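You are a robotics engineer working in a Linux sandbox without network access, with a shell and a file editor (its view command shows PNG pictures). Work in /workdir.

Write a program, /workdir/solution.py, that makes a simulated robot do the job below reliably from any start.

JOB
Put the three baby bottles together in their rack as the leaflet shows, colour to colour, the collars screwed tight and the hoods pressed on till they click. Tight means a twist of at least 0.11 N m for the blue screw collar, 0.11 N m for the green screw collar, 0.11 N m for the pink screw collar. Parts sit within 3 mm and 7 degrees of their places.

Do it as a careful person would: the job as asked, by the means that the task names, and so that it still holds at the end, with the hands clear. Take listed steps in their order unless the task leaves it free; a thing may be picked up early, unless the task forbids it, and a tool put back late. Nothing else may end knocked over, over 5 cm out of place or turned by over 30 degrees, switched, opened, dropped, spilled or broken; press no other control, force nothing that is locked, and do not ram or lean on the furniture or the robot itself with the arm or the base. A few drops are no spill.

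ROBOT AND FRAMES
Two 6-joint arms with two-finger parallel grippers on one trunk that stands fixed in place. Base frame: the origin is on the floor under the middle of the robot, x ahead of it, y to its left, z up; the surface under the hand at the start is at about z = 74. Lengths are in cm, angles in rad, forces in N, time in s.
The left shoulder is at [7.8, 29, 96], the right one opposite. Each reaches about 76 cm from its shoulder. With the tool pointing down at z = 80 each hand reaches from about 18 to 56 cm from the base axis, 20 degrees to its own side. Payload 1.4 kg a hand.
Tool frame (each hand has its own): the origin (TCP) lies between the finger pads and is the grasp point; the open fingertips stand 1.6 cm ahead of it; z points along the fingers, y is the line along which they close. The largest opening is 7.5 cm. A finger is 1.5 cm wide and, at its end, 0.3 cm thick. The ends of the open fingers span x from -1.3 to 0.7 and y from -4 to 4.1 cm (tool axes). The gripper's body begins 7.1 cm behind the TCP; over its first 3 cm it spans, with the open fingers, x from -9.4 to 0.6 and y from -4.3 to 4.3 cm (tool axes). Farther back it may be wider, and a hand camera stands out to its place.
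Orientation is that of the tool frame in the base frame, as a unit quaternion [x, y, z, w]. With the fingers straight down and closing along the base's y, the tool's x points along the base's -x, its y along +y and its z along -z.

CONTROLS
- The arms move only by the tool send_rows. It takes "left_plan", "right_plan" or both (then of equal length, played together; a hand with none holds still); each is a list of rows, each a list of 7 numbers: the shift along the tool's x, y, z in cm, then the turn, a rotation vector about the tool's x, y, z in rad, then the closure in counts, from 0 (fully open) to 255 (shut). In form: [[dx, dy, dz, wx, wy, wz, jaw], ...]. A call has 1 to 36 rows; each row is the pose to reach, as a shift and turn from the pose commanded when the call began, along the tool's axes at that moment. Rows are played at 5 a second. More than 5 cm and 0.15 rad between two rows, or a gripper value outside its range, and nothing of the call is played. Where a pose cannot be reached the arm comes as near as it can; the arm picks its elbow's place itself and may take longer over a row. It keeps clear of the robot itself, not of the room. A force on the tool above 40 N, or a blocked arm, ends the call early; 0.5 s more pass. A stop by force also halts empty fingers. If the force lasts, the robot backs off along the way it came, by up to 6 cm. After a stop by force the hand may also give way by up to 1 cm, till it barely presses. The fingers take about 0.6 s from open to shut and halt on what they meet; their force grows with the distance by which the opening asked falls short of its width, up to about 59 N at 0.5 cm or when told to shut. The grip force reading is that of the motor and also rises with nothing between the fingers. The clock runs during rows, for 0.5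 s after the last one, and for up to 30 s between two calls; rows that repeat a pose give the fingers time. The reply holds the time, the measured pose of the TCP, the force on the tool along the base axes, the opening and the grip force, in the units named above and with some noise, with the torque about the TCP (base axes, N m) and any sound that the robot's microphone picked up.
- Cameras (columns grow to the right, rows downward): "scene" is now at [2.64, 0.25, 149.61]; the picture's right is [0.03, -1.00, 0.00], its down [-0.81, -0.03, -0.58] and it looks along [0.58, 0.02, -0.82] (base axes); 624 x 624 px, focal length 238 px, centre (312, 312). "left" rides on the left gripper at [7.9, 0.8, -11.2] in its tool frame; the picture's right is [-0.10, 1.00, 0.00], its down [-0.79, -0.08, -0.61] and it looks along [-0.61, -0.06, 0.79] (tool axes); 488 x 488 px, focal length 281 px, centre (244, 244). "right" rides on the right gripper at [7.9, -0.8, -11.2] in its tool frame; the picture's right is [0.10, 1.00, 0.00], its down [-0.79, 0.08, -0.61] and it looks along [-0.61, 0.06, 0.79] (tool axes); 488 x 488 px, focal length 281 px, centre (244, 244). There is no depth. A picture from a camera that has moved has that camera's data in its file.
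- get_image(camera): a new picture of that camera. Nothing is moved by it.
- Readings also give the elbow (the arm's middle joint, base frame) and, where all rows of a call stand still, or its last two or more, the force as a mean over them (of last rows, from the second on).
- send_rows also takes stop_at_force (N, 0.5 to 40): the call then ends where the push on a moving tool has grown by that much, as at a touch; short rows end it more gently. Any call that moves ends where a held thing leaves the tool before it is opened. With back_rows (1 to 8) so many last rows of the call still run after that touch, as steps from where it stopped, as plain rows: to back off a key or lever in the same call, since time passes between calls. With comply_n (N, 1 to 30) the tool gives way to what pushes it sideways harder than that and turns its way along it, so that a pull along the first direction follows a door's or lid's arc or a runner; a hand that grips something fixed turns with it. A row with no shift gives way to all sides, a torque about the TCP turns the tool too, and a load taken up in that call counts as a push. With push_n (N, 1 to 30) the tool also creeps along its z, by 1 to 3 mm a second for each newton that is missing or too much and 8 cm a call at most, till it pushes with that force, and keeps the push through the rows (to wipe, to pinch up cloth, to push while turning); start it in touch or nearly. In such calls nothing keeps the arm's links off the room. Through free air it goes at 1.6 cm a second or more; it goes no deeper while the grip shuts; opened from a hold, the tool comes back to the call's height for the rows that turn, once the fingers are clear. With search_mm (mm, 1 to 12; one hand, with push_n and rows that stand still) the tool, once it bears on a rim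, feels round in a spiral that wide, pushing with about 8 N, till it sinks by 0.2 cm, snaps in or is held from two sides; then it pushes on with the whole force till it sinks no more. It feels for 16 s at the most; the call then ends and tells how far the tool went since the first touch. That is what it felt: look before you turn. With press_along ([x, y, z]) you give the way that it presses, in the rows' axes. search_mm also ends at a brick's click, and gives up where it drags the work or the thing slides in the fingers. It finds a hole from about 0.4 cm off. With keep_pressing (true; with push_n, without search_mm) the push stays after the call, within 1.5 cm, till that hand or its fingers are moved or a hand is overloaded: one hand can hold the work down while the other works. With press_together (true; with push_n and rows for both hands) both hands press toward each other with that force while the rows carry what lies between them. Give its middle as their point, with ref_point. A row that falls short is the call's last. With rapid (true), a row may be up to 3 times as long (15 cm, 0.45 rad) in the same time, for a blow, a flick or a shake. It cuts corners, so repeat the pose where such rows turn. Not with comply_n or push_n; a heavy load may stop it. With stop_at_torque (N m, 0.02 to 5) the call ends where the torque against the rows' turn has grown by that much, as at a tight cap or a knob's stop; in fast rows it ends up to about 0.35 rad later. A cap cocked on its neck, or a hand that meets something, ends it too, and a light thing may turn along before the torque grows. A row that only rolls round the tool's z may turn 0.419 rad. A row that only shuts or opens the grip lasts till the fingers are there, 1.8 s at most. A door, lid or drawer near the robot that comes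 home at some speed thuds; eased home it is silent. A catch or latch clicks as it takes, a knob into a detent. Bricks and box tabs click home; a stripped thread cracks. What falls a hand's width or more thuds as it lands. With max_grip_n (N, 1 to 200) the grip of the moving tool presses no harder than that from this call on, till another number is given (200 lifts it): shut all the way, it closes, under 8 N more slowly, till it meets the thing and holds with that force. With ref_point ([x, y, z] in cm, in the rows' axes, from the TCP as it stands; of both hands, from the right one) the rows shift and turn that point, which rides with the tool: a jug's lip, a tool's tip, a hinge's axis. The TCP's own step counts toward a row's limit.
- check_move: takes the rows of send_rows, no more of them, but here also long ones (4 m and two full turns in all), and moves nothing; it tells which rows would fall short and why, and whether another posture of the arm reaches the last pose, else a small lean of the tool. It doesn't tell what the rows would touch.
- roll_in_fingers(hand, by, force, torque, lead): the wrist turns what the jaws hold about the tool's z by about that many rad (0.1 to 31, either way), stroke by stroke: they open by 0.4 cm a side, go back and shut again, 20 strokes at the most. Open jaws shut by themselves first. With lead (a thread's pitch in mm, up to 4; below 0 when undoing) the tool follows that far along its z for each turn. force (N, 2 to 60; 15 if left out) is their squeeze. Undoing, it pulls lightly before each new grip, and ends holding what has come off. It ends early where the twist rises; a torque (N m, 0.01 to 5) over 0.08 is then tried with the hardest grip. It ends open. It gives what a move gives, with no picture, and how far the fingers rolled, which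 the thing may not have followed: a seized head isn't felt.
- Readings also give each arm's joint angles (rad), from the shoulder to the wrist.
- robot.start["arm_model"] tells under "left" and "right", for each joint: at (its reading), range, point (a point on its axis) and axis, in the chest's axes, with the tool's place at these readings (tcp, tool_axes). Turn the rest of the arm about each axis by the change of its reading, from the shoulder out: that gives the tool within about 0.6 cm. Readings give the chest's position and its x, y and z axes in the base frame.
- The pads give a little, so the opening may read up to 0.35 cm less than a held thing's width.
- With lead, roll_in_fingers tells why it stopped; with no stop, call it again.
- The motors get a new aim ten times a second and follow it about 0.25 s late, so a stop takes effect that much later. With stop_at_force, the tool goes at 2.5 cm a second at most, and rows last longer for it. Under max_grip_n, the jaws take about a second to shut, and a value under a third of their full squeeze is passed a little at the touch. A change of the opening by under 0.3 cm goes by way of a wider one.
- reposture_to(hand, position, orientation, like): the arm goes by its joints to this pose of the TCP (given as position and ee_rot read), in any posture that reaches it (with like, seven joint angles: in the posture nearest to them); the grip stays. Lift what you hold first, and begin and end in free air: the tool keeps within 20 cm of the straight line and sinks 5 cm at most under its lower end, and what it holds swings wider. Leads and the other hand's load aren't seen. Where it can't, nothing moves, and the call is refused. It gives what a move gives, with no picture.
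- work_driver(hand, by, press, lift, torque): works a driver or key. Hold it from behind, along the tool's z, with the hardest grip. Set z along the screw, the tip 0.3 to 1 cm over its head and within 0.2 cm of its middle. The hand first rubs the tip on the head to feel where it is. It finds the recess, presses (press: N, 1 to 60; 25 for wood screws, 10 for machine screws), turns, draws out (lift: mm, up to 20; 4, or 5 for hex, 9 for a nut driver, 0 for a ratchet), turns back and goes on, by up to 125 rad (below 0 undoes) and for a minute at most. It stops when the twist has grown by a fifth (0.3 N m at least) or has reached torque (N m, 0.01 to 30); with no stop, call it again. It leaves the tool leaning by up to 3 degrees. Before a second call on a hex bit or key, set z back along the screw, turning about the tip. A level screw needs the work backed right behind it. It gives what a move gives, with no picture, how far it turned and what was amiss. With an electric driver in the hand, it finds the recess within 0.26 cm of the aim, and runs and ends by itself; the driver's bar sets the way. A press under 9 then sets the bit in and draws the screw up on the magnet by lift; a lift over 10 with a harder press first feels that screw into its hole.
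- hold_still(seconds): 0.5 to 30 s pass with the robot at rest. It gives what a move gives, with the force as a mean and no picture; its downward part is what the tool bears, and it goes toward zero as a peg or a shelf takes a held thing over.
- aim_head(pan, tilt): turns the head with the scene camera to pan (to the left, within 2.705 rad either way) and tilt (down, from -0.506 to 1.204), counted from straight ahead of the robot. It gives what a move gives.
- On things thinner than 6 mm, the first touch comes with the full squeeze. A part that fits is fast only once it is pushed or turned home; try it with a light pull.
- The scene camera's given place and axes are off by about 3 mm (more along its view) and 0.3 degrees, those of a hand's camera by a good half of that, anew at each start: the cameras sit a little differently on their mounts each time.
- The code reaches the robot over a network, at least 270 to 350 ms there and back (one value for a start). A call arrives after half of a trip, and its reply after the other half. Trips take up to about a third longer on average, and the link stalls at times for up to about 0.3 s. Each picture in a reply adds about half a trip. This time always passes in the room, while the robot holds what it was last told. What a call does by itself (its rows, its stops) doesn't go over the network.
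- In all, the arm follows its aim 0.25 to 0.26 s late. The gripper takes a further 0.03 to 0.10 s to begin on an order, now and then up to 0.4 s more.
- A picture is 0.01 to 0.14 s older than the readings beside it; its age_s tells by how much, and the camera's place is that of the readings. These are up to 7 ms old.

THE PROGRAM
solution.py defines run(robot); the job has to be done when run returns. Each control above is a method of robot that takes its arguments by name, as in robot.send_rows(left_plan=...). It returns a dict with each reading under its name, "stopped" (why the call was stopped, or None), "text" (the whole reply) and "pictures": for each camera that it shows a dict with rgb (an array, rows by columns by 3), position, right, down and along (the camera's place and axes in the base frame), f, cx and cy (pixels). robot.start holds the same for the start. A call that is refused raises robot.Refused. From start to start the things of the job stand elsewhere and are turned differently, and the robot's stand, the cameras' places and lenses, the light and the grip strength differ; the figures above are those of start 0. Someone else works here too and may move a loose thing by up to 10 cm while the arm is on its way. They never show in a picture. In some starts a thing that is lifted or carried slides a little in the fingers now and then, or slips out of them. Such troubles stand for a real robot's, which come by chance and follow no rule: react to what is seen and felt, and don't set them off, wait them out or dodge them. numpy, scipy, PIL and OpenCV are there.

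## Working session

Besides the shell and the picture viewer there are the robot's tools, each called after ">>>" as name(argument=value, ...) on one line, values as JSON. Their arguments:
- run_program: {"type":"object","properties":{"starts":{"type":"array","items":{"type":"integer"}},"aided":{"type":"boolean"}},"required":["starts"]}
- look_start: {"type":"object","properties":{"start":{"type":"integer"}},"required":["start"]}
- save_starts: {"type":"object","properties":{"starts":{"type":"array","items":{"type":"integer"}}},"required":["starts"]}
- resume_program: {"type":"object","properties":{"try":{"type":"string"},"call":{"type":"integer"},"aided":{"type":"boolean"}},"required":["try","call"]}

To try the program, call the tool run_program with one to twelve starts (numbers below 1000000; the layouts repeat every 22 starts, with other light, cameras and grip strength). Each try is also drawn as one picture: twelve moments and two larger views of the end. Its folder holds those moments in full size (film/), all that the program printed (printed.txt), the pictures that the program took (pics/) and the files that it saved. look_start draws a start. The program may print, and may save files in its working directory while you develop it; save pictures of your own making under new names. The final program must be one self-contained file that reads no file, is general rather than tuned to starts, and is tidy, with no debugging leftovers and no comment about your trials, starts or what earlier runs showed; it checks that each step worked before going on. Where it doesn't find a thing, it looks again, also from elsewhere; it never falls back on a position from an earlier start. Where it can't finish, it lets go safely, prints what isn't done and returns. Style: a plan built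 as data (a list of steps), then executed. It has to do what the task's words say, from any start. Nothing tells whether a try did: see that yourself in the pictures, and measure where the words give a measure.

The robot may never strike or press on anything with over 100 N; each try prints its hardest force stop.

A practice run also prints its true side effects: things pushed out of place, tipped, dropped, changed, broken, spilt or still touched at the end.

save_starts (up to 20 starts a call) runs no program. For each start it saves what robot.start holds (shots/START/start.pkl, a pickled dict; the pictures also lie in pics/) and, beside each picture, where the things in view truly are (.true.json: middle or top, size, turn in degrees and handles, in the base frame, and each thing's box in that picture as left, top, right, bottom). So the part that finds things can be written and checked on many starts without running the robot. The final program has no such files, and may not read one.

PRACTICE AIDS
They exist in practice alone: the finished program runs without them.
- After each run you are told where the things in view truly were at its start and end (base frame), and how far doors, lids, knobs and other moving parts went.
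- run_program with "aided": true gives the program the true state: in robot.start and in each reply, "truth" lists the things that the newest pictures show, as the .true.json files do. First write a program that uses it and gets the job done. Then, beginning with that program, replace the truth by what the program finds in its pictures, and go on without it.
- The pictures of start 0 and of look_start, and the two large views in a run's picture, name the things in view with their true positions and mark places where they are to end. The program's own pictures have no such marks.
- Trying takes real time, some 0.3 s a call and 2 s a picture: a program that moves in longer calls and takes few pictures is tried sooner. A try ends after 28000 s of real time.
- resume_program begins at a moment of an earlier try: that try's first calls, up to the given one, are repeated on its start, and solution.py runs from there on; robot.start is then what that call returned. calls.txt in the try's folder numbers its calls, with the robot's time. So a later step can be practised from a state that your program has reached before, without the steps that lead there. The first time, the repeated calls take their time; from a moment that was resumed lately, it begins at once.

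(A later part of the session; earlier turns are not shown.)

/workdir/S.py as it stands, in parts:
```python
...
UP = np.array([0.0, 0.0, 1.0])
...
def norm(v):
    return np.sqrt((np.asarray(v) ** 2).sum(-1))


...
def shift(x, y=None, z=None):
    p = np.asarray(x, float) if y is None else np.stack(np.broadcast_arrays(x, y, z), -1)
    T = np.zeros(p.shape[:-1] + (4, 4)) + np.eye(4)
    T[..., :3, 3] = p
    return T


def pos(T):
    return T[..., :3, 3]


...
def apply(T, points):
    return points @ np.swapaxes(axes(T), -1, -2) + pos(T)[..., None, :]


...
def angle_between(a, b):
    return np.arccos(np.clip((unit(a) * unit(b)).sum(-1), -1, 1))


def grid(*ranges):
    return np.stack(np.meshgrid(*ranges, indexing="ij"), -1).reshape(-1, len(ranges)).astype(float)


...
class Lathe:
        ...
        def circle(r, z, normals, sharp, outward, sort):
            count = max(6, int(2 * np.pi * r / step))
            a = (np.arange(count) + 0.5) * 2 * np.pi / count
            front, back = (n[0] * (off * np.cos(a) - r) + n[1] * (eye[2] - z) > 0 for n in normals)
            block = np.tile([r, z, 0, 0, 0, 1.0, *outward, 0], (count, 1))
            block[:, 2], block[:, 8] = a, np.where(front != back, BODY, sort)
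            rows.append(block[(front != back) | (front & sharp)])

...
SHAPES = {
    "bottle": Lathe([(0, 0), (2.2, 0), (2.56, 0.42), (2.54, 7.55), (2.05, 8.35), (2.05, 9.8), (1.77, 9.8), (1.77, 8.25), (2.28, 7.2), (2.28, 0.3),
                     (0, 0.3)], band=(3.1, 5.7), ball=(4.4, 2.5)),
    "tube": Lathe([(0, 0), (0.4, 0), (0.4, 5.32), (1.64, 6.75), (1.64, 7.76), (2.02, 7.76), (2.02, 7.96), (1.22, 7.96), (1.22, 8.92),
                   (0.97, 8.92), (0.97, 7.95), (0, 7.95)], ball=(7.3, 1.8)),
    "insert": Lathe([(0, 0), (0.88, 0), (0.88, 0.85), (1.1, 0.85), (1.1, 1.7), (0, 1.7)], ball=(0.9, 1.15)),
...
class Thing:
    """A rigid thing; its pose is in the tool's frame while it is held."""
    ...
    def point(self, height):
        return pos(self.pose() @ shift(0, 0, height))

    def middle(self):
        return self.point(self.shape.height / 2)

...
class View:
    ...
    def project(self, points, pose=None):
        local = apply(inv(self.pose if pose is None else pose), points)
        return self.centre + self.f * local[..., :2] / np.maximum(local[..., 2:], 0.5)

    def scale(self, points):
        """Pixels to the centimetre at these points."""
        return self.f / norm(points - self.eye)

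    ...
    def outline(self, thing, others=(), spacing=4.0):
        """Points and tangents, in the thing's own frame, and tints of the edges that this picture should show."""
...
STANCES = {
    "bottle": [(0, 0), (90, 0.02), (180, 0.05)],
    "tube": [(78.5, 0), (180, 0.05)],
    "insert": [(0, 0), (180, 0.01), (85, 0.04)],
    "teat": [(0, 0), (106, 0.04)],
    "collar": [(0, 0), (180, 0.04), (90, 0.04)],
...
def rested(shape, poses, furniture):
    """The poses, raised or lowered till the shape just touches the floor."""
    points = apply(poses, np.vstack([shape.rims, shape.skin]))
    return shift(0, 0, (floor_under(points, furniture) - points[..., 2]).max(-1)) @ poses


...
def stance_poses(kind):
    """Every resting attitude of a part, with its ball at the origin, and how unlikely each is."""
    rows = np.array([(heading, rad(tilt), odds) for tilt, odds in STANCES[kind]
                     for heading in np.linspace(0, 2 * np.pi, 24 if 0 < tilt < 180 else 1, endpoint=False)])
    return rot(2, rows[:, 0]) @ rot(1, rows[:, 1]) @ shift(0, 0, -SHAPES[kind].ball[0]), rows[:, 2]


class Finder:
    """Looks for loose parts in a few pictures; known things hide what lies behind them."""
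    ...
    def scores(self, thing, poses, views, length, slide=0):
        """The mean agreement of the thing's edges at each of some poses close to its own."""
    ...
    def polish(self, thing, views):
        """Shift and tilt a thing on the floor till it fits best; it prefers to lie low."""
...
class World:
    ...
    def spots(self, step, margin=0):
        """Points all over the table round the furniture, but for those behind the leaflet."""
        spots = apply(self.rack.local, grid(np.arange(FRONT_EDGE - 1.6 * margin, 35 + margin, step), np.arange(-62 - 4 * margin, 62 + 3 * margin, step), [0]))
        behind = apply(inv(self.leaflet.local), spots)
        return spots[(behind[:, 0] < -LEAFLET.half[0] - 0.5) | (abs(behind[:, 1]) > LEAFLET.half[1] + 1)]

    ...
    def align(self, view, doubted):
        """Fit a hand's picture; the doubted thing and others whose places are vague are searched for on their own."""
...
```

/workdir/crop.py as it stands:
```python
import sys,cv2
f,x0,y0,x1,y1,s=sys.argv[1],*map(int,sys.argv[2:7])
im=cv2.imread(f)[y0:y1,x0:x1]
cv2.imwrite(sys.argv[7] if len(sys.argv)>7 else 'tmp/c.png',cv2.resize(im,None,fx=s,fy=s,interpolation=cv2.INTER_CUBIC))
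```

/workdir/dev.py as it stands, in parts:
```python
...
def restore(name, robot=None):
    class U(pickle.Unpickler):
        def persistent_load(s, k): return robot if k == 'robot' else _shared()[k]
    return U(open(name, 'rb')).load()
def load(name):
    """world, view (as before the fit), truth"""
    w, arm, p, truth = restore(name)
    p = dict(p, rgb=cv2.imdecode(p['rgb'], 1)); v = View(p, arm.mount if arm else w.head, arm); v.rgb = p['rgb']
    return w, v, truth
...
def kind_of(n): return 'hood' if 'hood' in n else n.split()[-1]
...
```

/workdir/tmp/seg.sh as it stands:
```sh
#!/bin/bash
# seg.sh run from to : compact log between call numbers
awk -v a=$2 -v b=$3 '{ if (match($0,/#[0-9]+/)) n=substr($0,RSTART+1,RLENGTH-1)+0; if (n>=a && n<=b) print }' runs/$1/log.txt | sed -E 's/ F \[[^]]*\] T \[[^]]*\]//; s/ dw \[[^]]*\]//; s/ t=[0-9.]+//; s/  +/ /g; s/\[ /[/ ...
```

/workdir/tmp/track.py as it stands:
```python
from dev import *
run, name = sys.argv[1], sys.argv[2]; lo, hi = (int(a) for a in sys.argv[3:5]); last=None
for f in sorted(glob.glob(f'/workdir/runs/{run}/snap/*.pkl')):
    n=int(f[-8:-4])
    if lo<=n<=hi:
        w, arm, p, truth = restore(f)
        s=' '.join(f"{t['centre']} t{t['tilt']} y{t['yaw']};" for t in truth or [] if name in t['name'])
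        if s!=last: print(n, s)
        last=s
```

```bash
cd /workdir; cat runs/042_start51/printed.txt | head; grep -n "^STEP" runs/042_start51/log.txt | sed -n 8,24p; bash tmp/seg.sh 042_start51 243 285 230; cd tmp; python3 track.py 042_start51 insert 240 290 | cut -c1-200
```

```text
seat insert (green): the fingers missed the insert
seat insert (green): the fingers missed the insert
seat insert (green): no grip takes the insert to its seat
seat insert (green): no grip takes the insert to its seat
seat insert (green): no grip takes the insert to its seat
seat insert (green): no grip takes the insert to its seat
not done: seat insert (green)
not done: seat teat (green)
not done: seat collar (green)
not done: screw collar (green)
220:STEP seat tube pink #172 t=310.7 cpu=43
268:STEP seat insert blue #212 t=386.6 cpu=53
296:STEP seat insert green #234 t=421.0 cpu=58
310:STEP free_hands #244 t=440.3 cpu=59
312:STEP seat insert green #245 t=442.5 cpu=59
328:STEP free_hands #257 t=460.8 cpu=60
330:STEP seat insert pink #258 t=463.1 cpu=60
367:STEP seat insert green #286 t=509.8 cpu=67
380:STEP free_hands #290 t=519.6 cpu=71
382:STEP seat insert green #291 t=525.4 cpu=71
387:STEP free_hands #291 t=525.4 cpu=73
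389:STEP seat insert green #292 t=530.0 cpu=73
394:STEP free_hands #292 t=530.0 cpu=75
396:STEP seat insert green #293 t=534.7 cpu=75
401:STEP free_hands #293 t=534.7 cpu=78
403:STEP seat teat blue #294 t=538.8 cpu=78
434:STEP seat teat pink #317 t=578.7 cpu=82
 #244 l 4r at [60.52 43.7 79.26] miss [0.14 0.17 -0.12] dq [3 6 -4 -7 2 3] w 3.42
TROUBLE seat insert green the fingers missed the insert
attempt:2087 < seat:1779 < pick:1867
STEP free_hands #244 cpu=59
 #245 l 6r at [60.36 43.62 84.21] miss [-0.16 -0.08 -0.04] dq [-1 -2 4 4 0 -1] w 3.42
STEP seat insert green #245 cpu=59
 plan insert cost inf legs 0 sites 2
PICK insert [62.48 44.59 75.09] t85 left lean -54 w2.22 d0 final True fall 0.30 rest [51.07 -2.31 84.84] t0
 #247 l 3r at [60.28 43.49 79.02] miss [-0.09 -0.03 -0.36] dq [0 10 -7 6 0 -1] w 4.11
 second guess FLIP insert 0.50 -> kept
 #248 LOOK q=0.77 n=185 l dp [-0.1 0. -0.06] insert:[0.7 0.48 0.]/0d s0.50n46 ERR [-0.02 -0.13 0.19] t85/180
 seek insert r2 -> 0.70 [63.18 45.07 75.09] t85
 #249 l 5r at [61.55 44.15 77.37] miss [-0.06 -0.12 0.15] dq [-2 -6 6 1 -1 -4] w 4.11
 #250 LOOK q=0.77 n=185 l dp [0.04 0.02 0.07] insert:[0.06 0.03 0.]/0d s0.54n50 ERR [0.04 -0.09 0.19] t85/180
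 #251 l 5r at [61.9 44.53 76.21] miss [-0.05 0.06 0.14] dq [1 -8 12 -9 -2 1] w 4.11
 #252 l 2r at [61.93 44.47 76.19] miss [0.01 0.02 -0.01] dq [0 1 -1 0 1 4] w 4.11
 #253 !! stopped in row 1 (left hand): the held thing left the tool; the commanded pose is now the measured one stopped in row 1 (left hand): the held thing left the tool; the commanded pose is now the measured one
 #254 closed 0.0 39.1
 #257 l 4r at [61.07 44.03 79.43] miss [-0.06 -0.03 0.04] dq [0 -5 7 -4 -1 -7] w 3.41
TROUBLE seat insert green the fingers missed the insert
attempt:2087 < seat:1779 < pick:1867
STEP free_hands #257 cpu=60
 #258 l 6r at [61.05 44. 84.36] miss [-0.01 -0.03 -0.07] dq [0 2 -2 2 1 1] w 3.41
STEP seat insert pink #258 cpu=60
 plan insert cost inf legs 0 sites 2
PICK insert [31.42 -1.11 74.85] t0 right lean 18 w2.22 d0 final True fall 0.00 rest [51.5 -11.46 84.88] t0
 #260 l 13r at [27. 31.8 116.19] miss [-0.36 -0.07 0.4] dq [-4 -22 2 -4 -3 1] w 3.41
 #262 r 14r at [30.61 -1.88 79.13] miss [-0.33 -0.23 -0.17] dq [3 -2 10 1 2 2] w 4.11
 second guess FLIP insert 0.00 -> kept
 #263 LOOK q=0.77 n=464 r dp [-0.12 0.33 -0.28] insert:[0. 0. -0.]/0d s0.00n58 
 seek insert r2 -> 0.02 [31.43 -1.11 74.85] t0
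 seek insert r13 -> 0.51 [37.44 2.06 74.85] t0
PICK insert [37.44 2.06 74.85] t0 right lean 18 w2.22 d0 final True fall 0.00 rest [51.5 -11.46 84.88] t0
 #264 r 4r at [36.77 1.29 78.77] miss [-0.2 -0.22 -0.54] dq [0 9 7 -5 0 -1] w 4.11
 #265 LOOK q=0.88 n=524 r dp [0.07 0.06 -0.09] insert:[-0.07 -0.04 -0.]/0d s0.98n57 ERR [0.07 0.12 -0.05] t0/0
 #266 r 3r at [37.01 1.48 77.82] miss [-0.03 -0.15 -0.11] dq [0 4 -3 7 4 -2] w 4.11
 #267 LOOK q=0.86 n=513 r dp [-0.05 -0.07 -0.06] insert:[0. 0.01 0.]/0d s0.93n60 ERR [0.07 0.13 -0.05] t0/0
 #268 r 5r at [37.09 1.73 76.64] miss [-0.07 -0.04 -0.11] dq [0 2 1 0 1 6] w 4.11
 #269 r 2r at [37.27 1.87 76.66] miss [0.1 0.08 0.01] dq [0 1 -1 -4 1 -1] w 4.11
 #270 r 2r at [37.18 1.79 76.65] miss [-0. -0. 0.01] dq [0 0 0 1 0 -1] w 4.11
 #271 closed 2.15 32.8
 #272 r 5r at [37.11 1.69 80.6] miss [-0.02 -0.04 -0.02] dq [0 -1 2 -1 -1 -2] w 2.15
 #273 LOOK q=0.83 n=509 r dp [0.01 -0.02 -0.03] insert:[-0.01 -0.12 0.02]/1d s0.95n63 ERR [0.07 0.18 -0.1] t1/0
SET_IN insert [37.47 1.88 78.8] t1 right lean 17 w2.25 d0 final True fall 0.00 rest [51.51 -11.47 84.88] t0
 #274 r 9r at [51.25 -11.77 90.74] miss [0.12 -0.24 -0.4] dq [-4 8 0 -3 5 6] w 2.15
 #275 LOOK q=0.81 n=1052 r dp [-0.1 -0.01 -0.11] insert:[-0.01 -0. 0.01]/0d s0.89n64 ERR [0.25 -0.07 -0.06] t0/2
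 #276 r 4r at [51.23 -11.52 89.09] miss [0.11 -0.04 -0.16] dq [-2 6 -5 0 0 2] w 2.15
 #277 LOOK q=0.79 n=1073 r dp [0.01 0.02 -0.02] insert:[0.01 -0. 0.]/0d s0.89n64 ERR [0.21 -0.05 -0.14] t0/2
 #278 r 2r at [51.24 -11.41 89.02] miss [0.01 0.04 -0.06] dq [0 2 -1 0 -1 0] w 2.15
 DIP [0.46 1.03 1.61] offset [0.11 0.07 1.46]
 #279 r 2r at [51.21 -11.41 89.03] miss [0.04 0.03 0.46] dq [0 -11 1 0 -1 -1] w 2.15
 #280 r 2r at [51.1 -11.47 88.16] miss [0.04 0. 0.21] dq [0 -3 -2 2 1 0] w 2.15
 #281 r 2r at [51.02 -11.49 87.75] miss [0.04 0.02 0.3] dq [0 -7 0 0 -1 0] w 2.15
 dipped [-0.18 -0.03 0.18]
 #282 LOOK q=0.76 n=1059 r dp [-0.01 -0.02 -0.08] insert:[0.01 0. 0.]/0d s0.86n50 ERR [0.21 -0.08 -0.06] t2/3
 sits True insert [-0.18 -0.05 0.1] t2.1 0.45
 ENTER insert True
 #285 r 3r at [51.06 -11.5 89.92] miss [0.05 -0. 0.12] dq [0 -1 -3 1 0 0] w 4.07
248 [31.5, -1.2, 74.9] t0 y-134.0; [63.2, 45.2, 74.9] t180 y59.0; [51.1, 7.1, 85.8] t0 y-43.0;
263 [37.3, 1.9, 74.9] t0 y-134.0; [73.9, 50.8, 74.9] t180 y-24.0; [51.1, 7.1, 85.8] t0 y-43.0;
273 [37.4, 1.7, 78.9] t0 y-134.0; [73.9, 50.8, 74.9] t180 y-24.0; [51.1, 7.1, 85.8] t0 y-43.0;
275 [51.3, -11.7, 89.0] t2 y-162.0; [73.9, 50.8, 74.9] t180 y-24.0; [51.1, 7.1, 85.8] t0 y-43.0;
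277 [51.4, -11.4, 87.4] t2 y-161.0; [73.9, 50.8, 74.9] t180 y-24.0; [51.1, 7.1, 85.8] t0 y-43.0;
282 [51.1, -11.4, 85.9] t3 y-162.0; [73.9, 50.8, 74.9] t180 y-24.0; [51.1, 7.1, 85.8] t0 y-43.0;
286 [51.2, -11.4, 85.8] t0 y-162.0; [73.9, 50.8, 74.9] t180 y-24.0; [51.1, 7.1, 85.8] t0 y-43.0;
```

```bash
cd /workdir; grep -n "insert" src/20_shapes.py; grep -n -A8 '"insert": Lathe' src/20_shapes.py; grep -n "FINGER_\|HAND_SPHERES" src/20_shapes.py; cat tmp/crop.py | head -30
```

```text
130:    "insert": Lathe([(0, 0), (0.88, 0), (0.88, 0.85), (1.1, 0.85), (1.1, 1.7), (0, 1.7)], ball=(0.9, 1.15)),
141:TINTS = {"blue": (-0.58, -0.66), "green": (-0.68, 0.26), "pink": (0.76, 0.04), "insert": (0.63, 1.05), "teat": (0.22, 0.44),
130:    "insert": Lathe([(0, 0), (0.88, 0), (0.88, 0.85), (1.1, 0.85), (1.1, 1.7), (0, 1.7)], ball=(0.9, 1.15)),
131-    "teat": Lathe([(0, 0), (2.03, 0), (2.03, 0.3), (1.57, 0.3), (1.57, 2.23), (1.1, 2.88), (0.57, 3.5), (0.57, 4.3), (0.45, 4.62), (0, 4.7)],
132-                  ball=(1.2, 2.0)),
133-    "collar": Lathe([(2.19, 0), (2.51, 0), (2.55, 1.88), (2.12, 1.88), (2.12, 2.55), (1.6, 2.55), (1.6, 1.68), (2.19, 1.68)], ball=(1.2, 2.55)),
134-    "hood": Lathe([(0, 0), (2.49, 0), (2.45, 1.35), (2.43, 3.0), (2.19, 4.17), (1.59, 4.78), (0, 4.8)], ball=(2.2, 2.8)),
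135-}
136-RING = Lathe([(2.65, 0.8), (3.08, 0.8), (3.08, 2.8), (2.82, 2.8), (2.65, 2.5)])
137-POST = Lathe([(0, 0.8), (1.0, 0.8), (1.0, 4.8), (0.55, 4.8), (0.55, 2.0), (0, 2.0)])
138-PLATE, BOARD, LEAFLET = Slab(9.5, 28, 0.8), Slab(30, 24.5, 0.8), Slab(30, 42, 0.5)
190:FINGER_OUTLINE = np.array([[0.53, 1.36, -2.3], [0.62, 0.57, -0.4], [0.51, 0.39, 1.6], [0.77, 0, 1.6], [-0.67, -0.05, 1.48], [-3.39, 0.32, -0.86]])
191:FINGER_HULL = np.vstack([FINGER_OUTLINE, [[0.7, 3.3, -5.6], [0.7, 0, -5.6], [-5.3, 0, -3.5], [-9.5, 0, -5.4], [-9.5, 3.0, -5.6]]])
192:FINGER_POINTS = np.vstack([[[0.7, 0, 1.6], [0.7, 0.38, 1.6], [0, 0.2, 1.6], [-0.8, 0, 1.6], [-0.8, 0.38, 1.6]]] + [along_line(line, step)[0] for line, step in (
196:HAND_SPHERES = np.vstack([
from dev import *
import sys
# crop.py kind run:call ... : crops round the true place of the nearest thing of that kind
kind=sys.argv[1]; ims=[]
for a in sys.argv[2:]:
    run,n=a.split(':'); w,v,T=load(f'/workdir/runs/{run}/snap/{int(n):04d}.pkl')
    ts=[t for t in w.things if t.kind==kind and not t.seated]
    t=min(ts,key=lambda t:norm(t.middle()-pos(v.tool)))
    fit=w.align(v,t)
    c=v.project(t.middle()[None])[0]; s=v.scale(t.middle()); h=max(2.2,t.shape.reach*1.4)*s; k=130/h
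    M=np.array([[k,0,130-k*c[0]],[0,k,130-k*c[1]]])
    im=cv2.warpAffine(v.rgb[...,::-1].copy(),M,(260,260),flags=cv2.INTER_CUBIC)
    ang=np.degrees(angle_between(v.eye-t.middle(),t.pose()[:3,2]))
    cv2.putText(im,f'{run[-2:]}:{n} a{ang:.0f}',(3,14),0,.5,(0,255,255)); ims.append(im)
while len(ims)%4: ims.append(0*ims[0])
cv2.imwrite('m.png',np.vstack([np.hstack(ims[i:i+4]) for i in range(0,len(ims),4)]))
```

```bash
cd /workdir; bash tmp/seg.sh 042_start51 234 244 230; grep FOUND runs/042_start51/log.txt | head -1 | cut -c1-600; cd tmp; python3 track.py 042_start51 insert 0 248 | cut -c1-200 | head; python3 crop.py insert 042_start51:236 042_start51:238 042_start51:248 042_start51:250
```

```text
 #234 LOOK q=0.87 n=1034 l dp [-0.09 0.04 -0.] insert:[0.01 -0.01 0.02]/0d s1.00n44 ERR [0.12 -0.06 -0.08] t0/0
 sits True insert [0.01 -0.01 0.02] t0.1
STEP seat insert green #234 cpu=58
 plan insert cost inf legs 0 sites 2
PICK insert [62.48 44.79 75.09] t85 left lean -54 w2.22 d0 final True fall 0.30 rest [51.07 -2.31 84.84] t0
 #236 l 13r at [60.08 43.58 78.99] miss [-0.3 -0.15 -0.39] dq [0 7 -4 15 4 -4] w 4.16
 second guess FLIP insert 0.65 -> kept
 #237 LOOK q=0.83 n=189 l dp [0.1 -0.14 0.18] insert:[0.01 -0.16 -0.]/0d s0.65n51 ERR [0.19 0.03 0.19] t85/180
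 seek insert r2 -> 0.71 [62.49 44.63 75.09] t85
 #238 l 5r at [60.85 43.8 77.19] miss [-0.08 -0.02 -0.03] dq [1 0 0 4 4 4] w 4.16
 #239 LOOK q=0.88 n=188 l dp [-0.01 -0.02 -0.1] insert:[-0.02 -0.04 -0.]/0d s0.74n47 ERR [0.18 -0.01 0.19] t85/180
 #240 l 5r at [61.17 43.89 76.08] miss [-0.02 -0.05 0.01] dq [0 -1 2 0 1 0] w 4.16
 #241 closed 0.01 0.8
 #244 l 4r at [60.52 43.7 79.26] miss [0.14 0.17 -0.12] dq [3 6 -4 -7 2 3] w 3.42
TROUBLE seat insert green the fingers missed the insert
attempt:2087 < seat:1779 < pick:1867
STEP free_hands #244 cpu=59
FOUND blue collar[ 45 -46]t12 green collar[ 79 -45]t0 pink collar[ 34 -20]t12 blue hood[ 54 -25]t0 green hood[ 38 -30]t0 pink hood[ 31 -39]t0 insert[31 -1]t0 insert[44 17]t2 insert[62 45]t85 blue bottle[47 35]t0 green bottle[72 36]t90 pink bottle[52 18]t0 teat[38 -6]t0 teat[ 37 -13]t0 teat[ 69 -57]t0 tube[34 23]t73 tube[37  4]t78 tube[59 15]t85 MISSING {}
6 [31.5, -1.2, 74.9] t0 y-134.0; [62.3, 44.6, 74.9] t180 y82.0; [43.9, 16.3, 75.7] t0 y-34.0;
221 [31.5, -1.2, 74.9] t0 y-134.0; [62.3, 44.6, 74.9] t180 y82.0; [43.9, 16.3, 79.7] t0 y-33.0;
223 [31.5, -1.2, 74.9] t0 y-134.0; [62.3, 44.6, 74.9] t180 y82.0; [50.8, 7.0, 88.4] t4 y-42.0;
225 [31.5, -1.2, 74.9] t0 y-134.0; [62.3, 44.6, 74.9] t180 y82.0; [50.9, 7.0, 87.6] t2 y-42.0;
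230 [31.5, -1.2, 74.9] t0 y-134.0; [62.3, 44.6, 74.9] t180 y82.0; [50.8, 7.2, 85.9] t4 y-43.0;
234 [31.5, -1.2, 74.9] t0 y-134.0; [62.3, 44.6, 74.9] t180 y82.0; [51.1, 7.1, 85.8] t0 y-43.0;
248 [31.5, -1.2, 74.9] t0 y-134.0; [63.2, 45.2, 74.9] t180 y59.0; [51.1, 7.1, 85.8] t0 y-43.0;Traceback (most recent call last):
  File "/workdir/tmp/crop.py", line 6, in <module>
    run,n=a.split(':'); w,v,T=load(f'/workdir/runs/{run}/snap/{int(n):04d}.pkl')
                              ~~~~^^^^^^^^^^^^^^^^^^^^^^^^^^^^^^^^^^^^^^^^^^^^^^
  File "/workdir/dev.py", line 13, in load
    w, arm, p, truth = restore(name)
                       ~~~~~~~^^^^^^
  File "/workdir/dev.py", line 10, in restore
    return U(open(name, 'rb')).load()
             ~~~~^^^^^^^^^^^^
FileNotFoundError: [Errno 2] No such file or directory: '/workdir/runs/042_start51/snap/0236.pkl'
```

View /workdir/tmp/m.png

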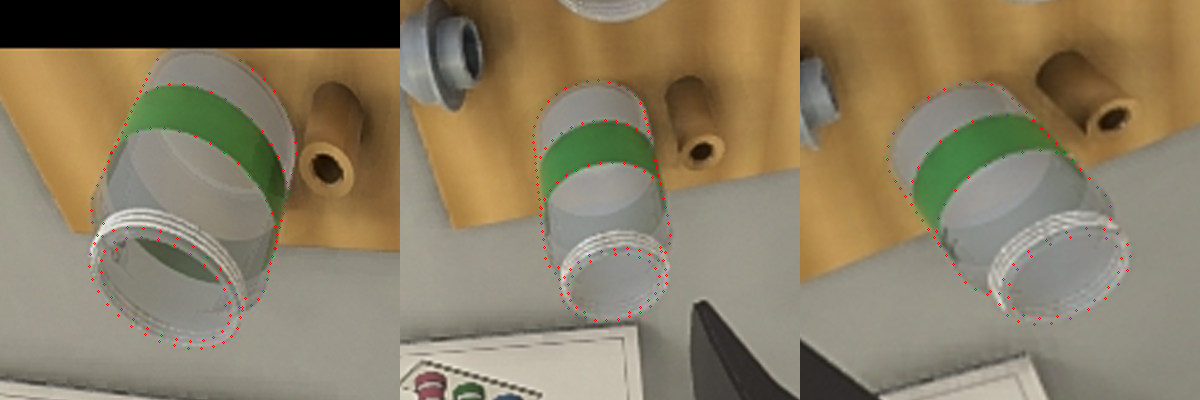

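```bash
cd /workdir/tmp; cat > st.py <<'E'
from dev import *
# st.py kind run:call ... : scores of each stance in one close picture
kind=sys.argv[1]; ims=[]
for a in sys.argv[2:]:
    run,n=a.split(':'); w,v,T=load(f'/workdir/runs/{run}/snap/{int(n):04d}.pkl')
    t=min([t for t in w.things if t.kind==kind and not t.seated],key=lambda t:norm(t.middle()-pos(v.tool)))
    fit=w.align(v,t); F=Finder([v],w.furniture,[o for o in w.things if o is not t],w.spots(3))
    row=[]; out=[]
    for tilt,odds in STANCES[kind]:
        best=None
        for att in stance_poses(kind)[0]:
            if abs(np.degrees(angle_between(att[:3,2],UP))-tilt)<1:
                th=Thing(kind,rested(t.shape,shift(t.point(t.shape.ball[0]))@att,w.furniture),t.colour)
                poses=shift(grid(*[np.arange(-2,3)*.2*t.shape.ball[1]]*2,[0]))@th.local; s=F.scores(th,poses,[v],.35); th.local=poses[s.argmax()]
                if best is None or s.max()>best[0]: best=s.max(),th
        s=F.polish(best[1],[v]); th=best[1]; out.append(f't{tilt}: coarse {best[0]:.2f} fine {s:.2f}')
        c=v.project(t.middle()[None])[0]; h=max(2.2,t.shape.reach*1.4)*v.scale(t.middle()); k=130/h
        im=cv2.warpAffine(v.rgb[...,::-1].copy(),np.array([[k,0,130-k*c[0]],[0,k,130-k*c[1]]]),(260,260),flags=cv2.INTER_CUBIC)
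        P=v.outline(th,F.known)[0]
        for q in (v.project(apply(th.local,P))-c)*k+130: cv2.circle(im,tuple(q.astype(int)),1,(0,0,255))
        row.append(im)
    print(a,*out,sep=' | '); ims.append(np.hstack(row))
cv2.imwrite('m.png',np.vstack(ims))
E
python3 st.py insert 042_start51:237 042_start51:239 042_start51:248
```

```text
042_start51:237 | t0: coarse 0.47 fine 0.51 | t180: coarse 0.47 fine 0.66 | t85: coarse 0.55 fine 0.71
042_start51:239 | t0: coarse 0.45 fine 0.46 | t180: coarse 0.47 fine 0.62 | t85: coarse 0.54 fine 0.62
042_start51:248 | t0: coarse 0.47 fine 0.53 | t180: coarse 0.47 fine 0.64 | t85: coarse 0.55 fine 0.71
```

View /workdir/tmp/m.png

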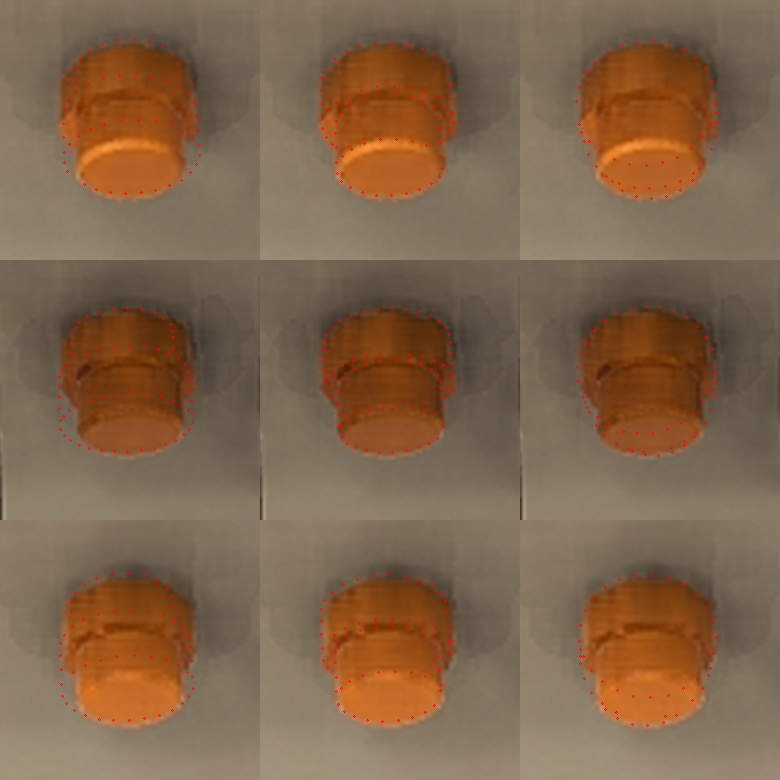

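```bash
cd /workdir/tmp; cat > mv.py <<'E'
from dev import *
# parts that moved while loose and not the one in the hand
for run in sorted(sum([glob.glob(f'/workdir/runs/{a}_*') for a in sys.argv[1:]],[])):
    last={}; out=[]
    for f in sorted(glob.glob(run+'/snap/*.pkl')):
        w,arm,p,truth=restore(f); n=int(f[-8:-4])
        cur=[(t['name'],np.array(t['centre']),t['tilt']) for t in truth or [] if kind_of(t['name']) in SHAPES]
        if not last: last=[list(c) for c in cur]; continue
        for name,c,tilt in cur:
            same=[l for l in last if l[0]==name]
            if any(norm(l[1]-c)<1.5 for l in same): 
                min(same,key=lambda l:norm(l[1]-c))[1]=c; continue
            gone=[l for l in same if not any(nm==name and norm(l[1]-cc)<1.5 for nm,cc,_ in cur) and norm(l[1]-c)<25]
            if not gone: last.append([name,c,tilt]); continue
            l=min(gone,key=lambda l:norm(l[1]-c))
            held=any(a.held and a.held.kind==kind_of(name) for a in w.arms)
            if not held and abs(l[1][2]-c[2])<2.5 and c[2]<80.5: out.append(f'#{n} {name} {l[1][:2]}->{c[:2]} d{norm(l[1]-c):.1f} t{l[2]}->{tilt}')
            l[1],l[2]=c,tilt
    print(run[-10:],*out,sep=' | ',flush=True)
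E
time python3 mv.py 042 2>&1 | cut -c1-500
```

```text
42_start40 | #38 vent tube [52.9 20.2]->[48.  14.6] d7.5 t78->84 | #217 bottle teat [ 35.5 -42.1]->[ 38.4 -51.3] d9.7 t12->0
42_start44
42_start46 | #57 green baby bottle [44.1 22.9]->[49.7 26.7] d6.8 t0->0 | #680 green teat hood [ 79. -35.]->[ 73.5 -34.6] d5.5 t0->0
42_start49 | #106 pink baby bottle [ 51.2 -16.3]->[ 51.3 -16.4] d1.5 t1->0 | #785 green teat hood [ 74.4 -54.1]->[ 70.3 -52.1] d4.6 t0->0 | #802 green teat hood [ 70.3 -52.1]->[ 65.9 -50.5] d4.7 t0->0
42_start51 | #95 green baby bottle [51.1 -2.1]->[51.2 -2.2] d1.6 t2->0 | #263 vent insert [31.5 -1.2]->[37.3  1.9] d6.6 t0->0 | #263 vent insert [63.2 45.2]->[73.9 50.8] d12.1 t180->180
42_start52
42_start59 | #108 green baby bottle [51.5 -7.1]->[51.2 -7.2] d1.6 t1->0
42_start61 | #58 vent tube [33.3 15.4]->[34.8 15.4] d1.5 t78->78 | #99 green baby bottle [46. -7.]->[46.3 -7.2] d1.6 t1->0
42_start64 | #122 pink baby bottle [51.2 -6.3]->[51.2 -6.3] d1.5 t1->0 | #232 vent insert [48.4 51.4]->[43.1 52.2] d5.4 t0->0
42_start77 | #105 vent tube [33.8 22.2]->[33.1 20.8] d1.6 t78->78 | #120 pink baby bottle [ 46.1 -21.5]->[ 46.3 -21.4] d1.5 t0->0 | #304 bottle teat [ 45.8 -59.3]->[ 41.5 -67.4] d9.2 t0->1
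42_start85 | #66 blue baby bottle [51.1 12.1]->[51.3 12. ] d1.5 t1->0 | #90 green baby bottle [51.2  2.9]->[51.2  2.9] d1.5 t1->0 | #117 pink baby bottle [51.2 -6.3]->[51.2 -6.3] d1.5 t2->0 | #670 blue teat hood [ 79.2 -38.6]->[ 73.8 -37.9] d5.4 t0->0
real	0m3.045s
user	0m1.870s
sys	0m0.504s
```

```bash
cd /workdir; cat runs/042_start52/printed.txt runs/042_start49/printed.txt| head; grep -n "^STEP seat insert\|TROUBLE" runs/042_start52/log.txt | head -12; grep -n "^STEP s.* collar\|^STEP.*hood\|TROUBLE" runs/042_start49/log.txt | head -24
```

```text
seat insert (pink): the insert does not go into its seat
screw collar (green): the green collar does not come tight
seat hood (green): the way is out of reach
259:STEP seat insert blue #195 t=376.4 cpu=73
290:STEP seat insert green #221 t=417.7 cpu=77
319:STEP seat insert pink #245 t=452.3 cpu=80
491:TROUBLE seat insert pink the insert does not go into its seat
502:STEP seat insert pink #364 t=632.2 cpu=98
446:STEP seat collar blue #354 t=642.5 cpu=76
480:STEP seat collar green #380 t=685.8 cpu=80
511:STEP seat collar pink #404 t=726.0 cpu=83
543:STEP screw collar blue #429 t=768.7 cpu=87
590:STEP screw collar green #506 t=933.6 cpu=91
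679:TROUBLE screw collar green the green collar does not come tight
683:STEP screw collar green #632 t=1219.6 cpu=101
704:STEP screw collar pink #657 t=1272.3 cpu=105
746:STEP seat hood blue #725 t=1422.1 cpu=109
810:STEP seat hood green #773 t=1496.6 cpu=113
834:TROUBLE seat hood green the way is out of reach
838:STEP seat hood green #791 t=1536.2 cpu=117
889:STEP seat hood pink #830 t=1601.4 cpu=123
999:STEP press hood blue #904 t=1714.8 cpu=132
1009:STEP press hood green #912 t=1733.3 cpu=133
1018:STEP press hood pink #918 t=1748.0 cpu=133
```

```bash
cd /workdir; bash tmp/seg.sh 042_start52 254 300 170 | grep -v "miss \[" | head -60; bash tmp/seg.sh 042_start52 364 400 170 | grep -v "miss \[" | head -24
```

```text
 #255 LOOK q=1.00 n=115 l dp [-0.06 -0.08 -0.04] insert:[-0.01 0. -0.02]/0d s0.91n69 ERR [0.45 -0.24 0.04] t0/0
SET_IN insert [66.75 47.56 78.94] t0 left lean 42 w2.24 d0 final True fall 0.15 rest [51.5 -2. 84.85] t0
 #257 LOOK q=0.74 n=598 l dp [-0.2 -0.05 -0.17] insert:[0.01 0. -0.]/0d s0.94n69 ERR [0.25 -0.57 0.13] t1/1
 #259 LOOK q=0.70 n=693 l dp [0.14 0.06 0.04] insert:[0. 0. -0.]/0d s0.91n70 ERR [0.21 -0.64 0.15] t0/0
 DIP [0.64 1.17 1.69] offset [0.07 -0.06 1.64]
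 dipped [-0.04 0.01 0.49]
 #264 LOOK q=0.79 n=737 l dp [0.05 0.05 0.03] insert:[-0. -0. -0.]/0d s0.85n55 ERR [0.32 -0.63 0.04] t2/1
 sits False insert [0.03 0.05 0.53] t1.7 0.45
 WRIGGLE
 second guess arm 0.60 -> kept
 second guess insert 0.75 -> kept
 #266 LOOK q=0.60 n=677 l dp [0.01 -0.13 -0.06] insert:[-0.01 -0. -0.]/0d s0.75n64 ERR [0.46 -0.51 0.] t2/2
 sits False insert [0.67 -0.53 0.59] t2.0 0.45
 #271 LOOK q=0.73 n=679 l dp [-0.06 0. -0.] insert:[0.01 0. -0.]/0d s0.90n70 ERR [0.32 -0.62 0.07] t1/2
 DIP [0.73 1.25 1.78] offset [0.13 -0.07 1.73]
 dipped [-0.06 0.05 0.49]
 #280 LOOK q=0.79 n=741 l dp [-0.04 0.03 -0.] insert:[0. -0. -0.]/0d s0.89n55 ERR [0.29 -0.6 0.11] t1/1
 sits False insert [-0.1 0.07 0.49] t0.8 0.45
 WRIGGLE
 second guess arm 0.67 -> kept
 #282 LOOK q=0.67 n=703 l dp [0. -0.02 0.03] insert:[-0. -0. 0.]/0d s0.84n57 ERR [0.24 -0.61 0.1] t1/2
 sits False insert [0.36 -0.23 0.58] t1.2 0.45
 second guess arm 0.64 -> kept
 #288 LOOK q=0.64 n=665 l dp [-0.01 0.01 -0.02] insert:[0. 0. -0.]/0d s0.91n68 ERR [0.25 -0.56 0.13] t2/2
 DIP [0.61 1.13 1.66] offset [0.28 -0.21 1.61]
 dipped [0.12 -0.11 0.5]
 second guess arm 0.66 -> kept
 #292 LOOK q=0.66 n=724 l dp [0. 0. -0.] insert:[-0. -0. -0.]/0d s0.91n54 ERR [0.32 -0.57 0.03] t1/1
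 sits False insert [0.13 -0.09 0.51] t0.6 0.45
 WRIGGLE
 second guess arm 0.65 -> kept
 #294 LOOK q=0.65 n=705 l dp [-0.01 0.01 0.] insert:[-0.01 -0. 0.]/0d s0.86n58 ERR [0.22 -0.54 0.1] t2/2
 sits False insert [0.43 -0.27 0.57] t1.7 0.45
 second guess arm 0.66 -> kept
STEP seat insert pink #364 cpu=98
PICK insert [41.55 -20.68 75.65] t0 right lean 24 w2.22 d0 final True fall 0.00 rest [51.49 -1.98 84.88] t0
 #368 LOOK q=0.83 n=875 r dp [0.05 -0.29 -0.01] insert:[-0.01 -0.09 -0.]/0d s0.98n54 ERR [0.24 -0.68 -0.05] t0/0
 #370 LOOK q=0.86 n=840 r dp [-0.1 -0.05 -0.04] insert:[0.03 -0. 0.]/0d s0.97n64 ERR [0.28 -0.68 -0.05] t0/0
 #372 closed 2.2 32.8
 #374 LOOK q=0.80 n=872 r dp [-0.06 -0.05 0.04] insert:[-0.07 0.01 0.]/1d s0.93n69 ERR [0.3 -0.63 -0.02] t1/0
SET_IN insert [41.7 -20.73 79.98] t1 right lean 23 w2.30 d0 final True fall 0.00 rest [51.48 -1.97 84.88] t0
 #376 LOOK q=0.83 n=1029 r dp [-0.2 0.03 -0.14] insert:[-0.01 0. 0.01]/0d s0.91n68 ERR [0.38 -0.49 -0.03] t1/0
 #378 LOOK q=0.82 n=1121 r dp [-0.02 -0.02 -0.01] insert:[0.01 0. 0.]/0d s0.91n68 ERR [0.35 -0.49 -0.05] t1/2
 DIP [0.66 1.24 1.81] offset [0.17 0.11 1.66]
 dipped [-0.02 -0. 0.12]
 #383 LOOK q=0.81 n=1112 r dp [0.02 0.02 -0.1] insert:[0.01 -0. 0.]/0d s0.96n52 ERR [0.4 -0.53 -0.05] t1/2
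 sits True insert [0.02 0.03 0.01] t0.9 0.45
 ENTER insert True
 #387 LOOK q=0.82 n=1166 r dp [-0.1 -0.07 0.02] insert:[0.04 -0.02 0.05]/0d s0.94n47 ERR [0.23 -0.58 -0.01] t0/0
 sits True insert [0.04 -0.02 0.05] t0.1
STEP seat teat blue #387 cpu=102
PICK teat [39.74 10.39 76.34] t0 left lean 12 w3.14 d0 final True fall 0.00 rest [51.41 16.67 84.78] t0
 #391 LOOK q=0.89 n=760 l dp [0.2 -0.08 0.06] teat:[-0.01 0.07 -0.]/0d s0.93n120 ERR [0.23 -0.44 0.04] t0/0
 #393 LOOK q=0.90 n=478 l dp [-0.02 -0.01 0.02] teat:[0.03 0.02 0.]/0d s0.93n147 ERR [0.26 -0.42 0.04] t0/0
 #396 closed 2.97 33.6
 #398 LOOK q=0.87 n=713 l dp [-0.02 0.05 0.] teat:[-0.02 -0.02 -0.01]/0d s0.86n151 ERR [0.17 -0.37 0.05] t0/0
SET_IN teat [39.87 10.43 80.55] t0 left lean 13 w3.07 d0 final True fall 0.00 rest [51.41 16.67 84.79] t0
 #400 LOOK q=0.82 n=1097 l dp [0.18 -0.09 0.07] teat:[-0. -0. 0.]/0d s0.85n152 ERR [0.3 -0.31 0.09] t1/1
```

```bash
cd /workdir; sed -n 590,703p runs/042_start49/log.txt | grep -v "closed" | sed -E 's/dq \[[^]]*\]//; s/ dw \[[^]]*\]//; s/ dp \[[^]]*\]//; s/miss \[[^]]*\]//; s/  +/ /g' | grep -v " 1[0-9]r at.*w 6\.[0-9]" | cut -c1-150 | head -60
```

```text
STEP screw collar green #506 t=933.6 cpu=91
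 stance right lean 48 [ 90. -45.]
 #510 LOOK q=0.73 n=638 r green collar:[-0.01 -0. 0. ]/0d s0.82n157 ERR [ 0.73 0.32 -0.04] t0/0
 #511 t=946.3 r 7r at [52. -7.56 85.7 ] F [-1.7 0.9 3.2] T [-0.08 -0.05 -0.01] w 6.77
 second guess arm 0.51 -> 0.64 TAKEN
 #512 LOOK q=0.64 n=517 r green collar:[ 0. 0. -0.]/0d s0.00n0 ERR [ 0.73 0.32 -0.04] t0/0
 #513 t=948.9 r 2r at [51.98 -7.39 85.52] F [ 0.2 0.9 -3. ] T [ 0.05 -0.14 0.07] w 6.77
 #514 t=950.2 r 2r at [52.04 -7.37 85.89] F [ 3.7 1. -3.8] T [-0.03 -0.1 0.02] w 6.77
 #517 t=959.6 r 19r at [51.98 -6.59 86.34] F [-4.7 -4.3 19.4] T [ 0.02 -0.12 0.08] w 4.96
 second guess arm 0.31 -> 0.67 TAKEN
 #522 LOOK q=0.67 n=514 r green collar:[ 0. -0. -0.]/0d s0.00n0 ERR [0.74 0.32 0.06] t0/0
 #523 t=971.4 r 2r at [51.89 -7.57 85.74] F [-3.2 -0.6 -1.8] T [-0.13 0.03 -0.1 ] w 6.77
 #524 t=972.8 r 2r at [51.92 -7.46 85.83] F [-1.7 -0.9 -0.8] T [-0.18 0.03 -0.08] w 6.77
 #527 t=981.9 r 19r at [51.89 -6.54 86.09] F [-5.7 -4.3 18.9] T [ 0.13 -0.18 0.09] w 5.01
 second guess arm 0.68 -> kept
 #532 LOOK q=0.68 n=510 r green collar:[ 0. 0. -0.]/0d s0.00n0 ERR [0.74 0.32 0.16] t0/0
 #533 t=994.4 r 2r at [51.84 -7.52 85.75] F [-0.9 1.6 -0.7] T [-0.13 0.03 -0.12] w 6.71
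 #534 t=995.7 r 2r at [52.08 -7.39 85.88] F [-0.5 -0.3 0.8] T [-0.15 0.04 -0.04] w 6.71
 #537 t=1004.5 r 19r at [51.83 -6.65 86.16] F [-5.1 -5.7 19.7] T [-0.07 -0.02 0.1 ] w 4.89
 second guess arm 0.67 -> kept
 #542 LOOK q=0.67 n=510 r green collar:[-0. 0. -0.]/0d s0.00n0 ERR [0.74 0.32 0.26] t0/0
 #543 t=1016.5 r 2r at [51.9 -7.55 85.6 ] F [ 3.3 1.1 -2.7] T [-0.1 -0.03 -0.01] w 6.79
 #544 t=1017.7 r 2r at [51.99 -7.5 85.86] F [ 4.2 1.1 -2. ] T [-0.11 0. -0.09] w 6.79
 #547 t=1027.2 r 19r at [51.91 -6.5 86.31] F [-4.8 -4.9 18.2] T [ 0.16 -0.06 0.08] w 5.0
 second guess arm 0.68 -> kept
 #552 LOOK q=0.68 n=511 r green collar:[ 0. 0. -0.]/0d s0.00n0 ERR [0.64 0.32 0.36] t0/0
 #553 t=1039.4 r 2r at [51.7 -7.65 85.52] F [-0.5 1. -3.9] T [-0.12 -0.05 -0.06] w 6.82
 #554 t=1040.8 r 2r at [51.72 -7.58 85.64] F [-0.5 0.5 -3.2] T [-0.15 0.07 -0.09] w 6.82
 #557 t=1050.0 r 19r at [52.15 -6.46 86.48] F [-5.2 -4.2 20.2] T [ 0.2 -0.17 0.11] w 4.99
 #562 LOOK q=0.71 n=516 r green collar:[ 0. -0. 0.]/0d s0.00n0 ERR [0.64 0.32 0.46] t0/0
 #563 t=1061.9 r 2r at [52.08 -7.5 85.75] F [3.1 1.7 0. ] T [-0.13 0.03 -0.06] w 6.77
 #564 t=1063.2 r 2r at [52.05 -7.46 85.77] F [-1.3 0.3 -0.6] T [-0.1 -0.01 -0.07] w 6.77
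 #567 t=1072.2 r 19r at [52.47 -6.51 86.26] F [-3.4 -4.9 18.8] T [ 0.13 -0.22 0.26] w 4.86
 second guess arm 0.66 -> kept
 #572 LOOK q=0.66 n=519 r green collar:[ 0. 0. -0.]/0d s0.00n0 ERR [0.64 0.32 0.56] t0/0
 #573 t=1084.3 r 2r at [51.9 -7.5 85.75] F [ 1.2 0.3 -0.1] T [-0.15 0.09 -0.09] w 6.77
 #574 t=1085.7 r 2r at [52.15 -7.43 85.81] F [2.5 0.3 0. ] T [-0.13 0.03 -0.03] w 6.77
 #577 t=1094.7 r 19r at [52.23 -6.43 86.29] F [-4.6 -4.6 20.2] T [ 0.22 -0.2 0.22] w 5.0
 second guess arm 0.65 -> kept
 #582 LOOK q=0.65 n=508 r green collar:[ 0. -0. -0.]/0d s0.00n0 ERR [0.64 0.22 0.56] t0/0
 #583 t=1106.7 r 2r at [51.86 -7.63 85.61] F [ 4.2 0.5 -3.1] T [-0.16 0. -0.05] w 6.78
 #584 t=1108.0 r 2r at [51.94 -7.52 85.9 ] F [ 1.9 -0.5 -3.3] T [-0.16 -0.02 0.03] w 6.78
 #587 t=1117.4 r 19r at [52.37 -6.56 86.52] F [-2.8 -4.9 19.6] T [ 0.12 -0.12 0.32] w 4.99
 second guess arm 0.70 -> kept
 #592 LOOK q=0.70 n=515 r green collar:[0. 0. 0.]/0d s0.00n0 ERR [0.64 0.22 0.56] t0/0
 #593 t=1129.1 r 2r at [51.87 -7.59 85.64] F [ 3.2 0.6 -2.9] T [-0.15 -0.05 -0.06] w 6.78
 #594 t=1130.5 r 2r at [51.95 -7.48 85.96] F [ 3.9 0.5 -3.2] T [-0.18 -0.04 -0.01] w 6.78
 #597 t=1139.7 r 19r at [52.6 -6.81 86.49] F [-3.5 -5.2 19.3] T [ 0.12 -0.22 0.22] w 4.84
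 second guess arm 0.69 -> kept
 #602 LOOK q=0.69 n=507 r green collar:[-0. -0. -0.]/0d s0.00n0 ERR [0.64 0.22 0.56] t0/0
 #603 t=1152.0 r 2r at [52.01 -7.54 85.76] F [ 0.9 -0.6 0.2] T [-0.17 0.04 -0.05] w 6.74
 #604 t=1153.5 r 2r at [52.01 -7.48 85.8 ] F [-2.3 0.5 -0.2] T [-0.11 -0.03 -0.13] w 6.74
 #607 t=1162.4 r 19r at [52.4 -6.36 86.31] F [-3.9 -4.8 19.7] T [ 0.26 -0.22 0.39] w 4.99
 second guess arm 0.66 -> kept
 #612 LOOK q=0.66 n=516 r green collar:[-0. 0. -0.]/0d s0.00n0 ERR [0.64 0.22 0.56] t0/0
 #613 t=1174.5 r 2r at [51.86 -7.62 85.94] F [ 7.5 1.2 -1.7] T [-0.13 0.03 -0.06] w 6.72
 #614 t=1175.8 r 2r at [52.15 -7.41 86.2 ] F [4. 0. 1.2] T [-0.16 -0.02 0.05] w 6.72
 #617 t=1184.6 r 19r at [52.47 -6.53 86.79] F [-3.3 -4.9 20.3] T [ 0.14 -0.14 0.4 ] w 4.92
 second guess arm 0.67 -> kept
 #622 LOOK q=0.67 n=514 r green collar:[ 0. -0. -0.]/0d s0.00n0 ERR [0.64 0.22 0.56] t0/0
```

```bash
cd /workdir; sed -n 746,998p runs/042_start49/log.txt | grep -v "miss \[\|second guess\|closed" | sed -E 's/ dw \[[^]]*\]//; s/ [lr] dp \[[^]]*\]//; s/  +/ /g; s/\[ /[/g' | grep -v "^ #.*LOOK\|^ DIP" | cut -c1-150 | head -90
```

```text
STEP seat hood blue #725 t=1422.1 cpu=109
PICK blue hood [54.34 -51.89 76.88] t11 right lean 36 w4.93 d0 final True fall 0.00 rest [51.97 2.48 85.37] t0
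SET_IN blue hood [54.57 -51.9 80.75] t11 right lean 37 w4.84 d0 final True fall 0.00 rest [51.97 2.48 85.37] t0
 dipped [0.13 0.09 0.95]
 sits False blue hood [0.15 0.03 0.91] t1.1 0.42
 WRIGGLE
 sits False blue hood [0.2 0.04 0.93] t0.9 0.42
 dipped [0.11 0.04 0.98]
 sits False blue hood [0.08 0.03 0.93] t0.5 0.42
 WRIGGLE
 sits False blue hood [0.09 0.06 0.93] t0.6 0.42
 dipped [-0.23 -0.17 0.35]
 sits True blue hood [-0.18 -0.16 0.35] t0.9 0.42
 ENTER blue hood True
 sits True blue hood [-0.01 -0.02 0.11] t0.1
STEP seat hood green #773 t=1496.6 cpu=113
DRAW green hood [76.03 -53.9 76.39]
PICK green hood [71.86 -51.93 76.39] t0 right lean 54 w4.93 d0 final True fall 0.00 rest [51.94 -6.94 85.37] t0
 seek green hood r2 -> 0.65 [71.95 -52.06 76.39] t0
TROUBLE seat hood green the way is out of reach
attempt:2087 < seat:1779 < pick:1861 < straight:1056
STEP free_hands #790 t=1532.5 cpu=117
STEP seat hood green #791 t=1536.2 cpu=117
DRAW green hood [71.89 -52.12 76.39]
 plan green hood cost 9.4 legs 1 sites 2
 plan green hood cost 9.4 legs 1 sites 10
PICK green hood [67.47 -50.35 76.38] t1 right lean 48 w4.85 d2 final True fall 0.00 rest [51.95 -6.94 85.37] t0
SET_IN green hood [66.7 -50.4 77.06] t2 right lean 50 w4.72 d2 final True fall 0.00 rest [51.95 -6.94 85.37] t0
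 dipped [-0.05 -0.08 0.21]
 sits True green hood [0.05 0.05 0.17] t3.3 0.42
 ENTER green hood True
 sits True green hood [-0.01 -0.01 0.03] t0.2
STEP seat hood pink #830 t=1601.4 cpu=123
PICK pink hood [66.78 -45. 76.66] t4 right lean 48 w4.93 d0 final True fall 0.00 rest [52.11 -16.21 85.35] t0
SET_IN pink hood [66.7 -44.54 80.35] t9 right lean 50 w4.80 d0 final True fall 0.00 rest [52.11 -16.21 85.35] t0
 dipped [0.09 0. 0.6 ]
 sits False pink hood [0.06 0.09 0.65] t1.2 0.42
 WRIGGLE
 sits False pink hood [0.38 0.37 0.57] t1.6 0.42
 dipped [0.14 0.08 0.6 ]
 sits False pink hood [0.16 0.08 0.59] t0.7 0.42
 WRIGGLE
 sits False pink hood [0.51 0.47 0.53] t1.3 0.42
 dipped [0.07 -0. 0.51]
 sits False pink hood [0.1 0.03 0.58] t0.2 0.42
 WRIGGLE
 sits False pink hood [0.23 0.25 0.55] t1.5 0.42
 dipped [0.3 0.02 0.58]
 sits False pink hood [0.23 0.01 0.57] t1.4 0.42
 WRIGGLE
 sits False pink hood [0.49 0.35 0.55] t1.4 0.42
 dipped [-0.08 -0.17 0.57]
 sits False pink hood [-0.14 -0.15 0.57] t0.2 0.42
 WRIGGLE
 sits False pink hood [-0.02 0.08 0.51] t1.6 0.42
 dipped [0.2 0.08 -0.05]
 sits True pink hood [0.17 0.13 0. ] t1.4 0.42
 ENTER pink hood True
 sits True pink hood [0.06 0.04 0.01] t0.0
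```

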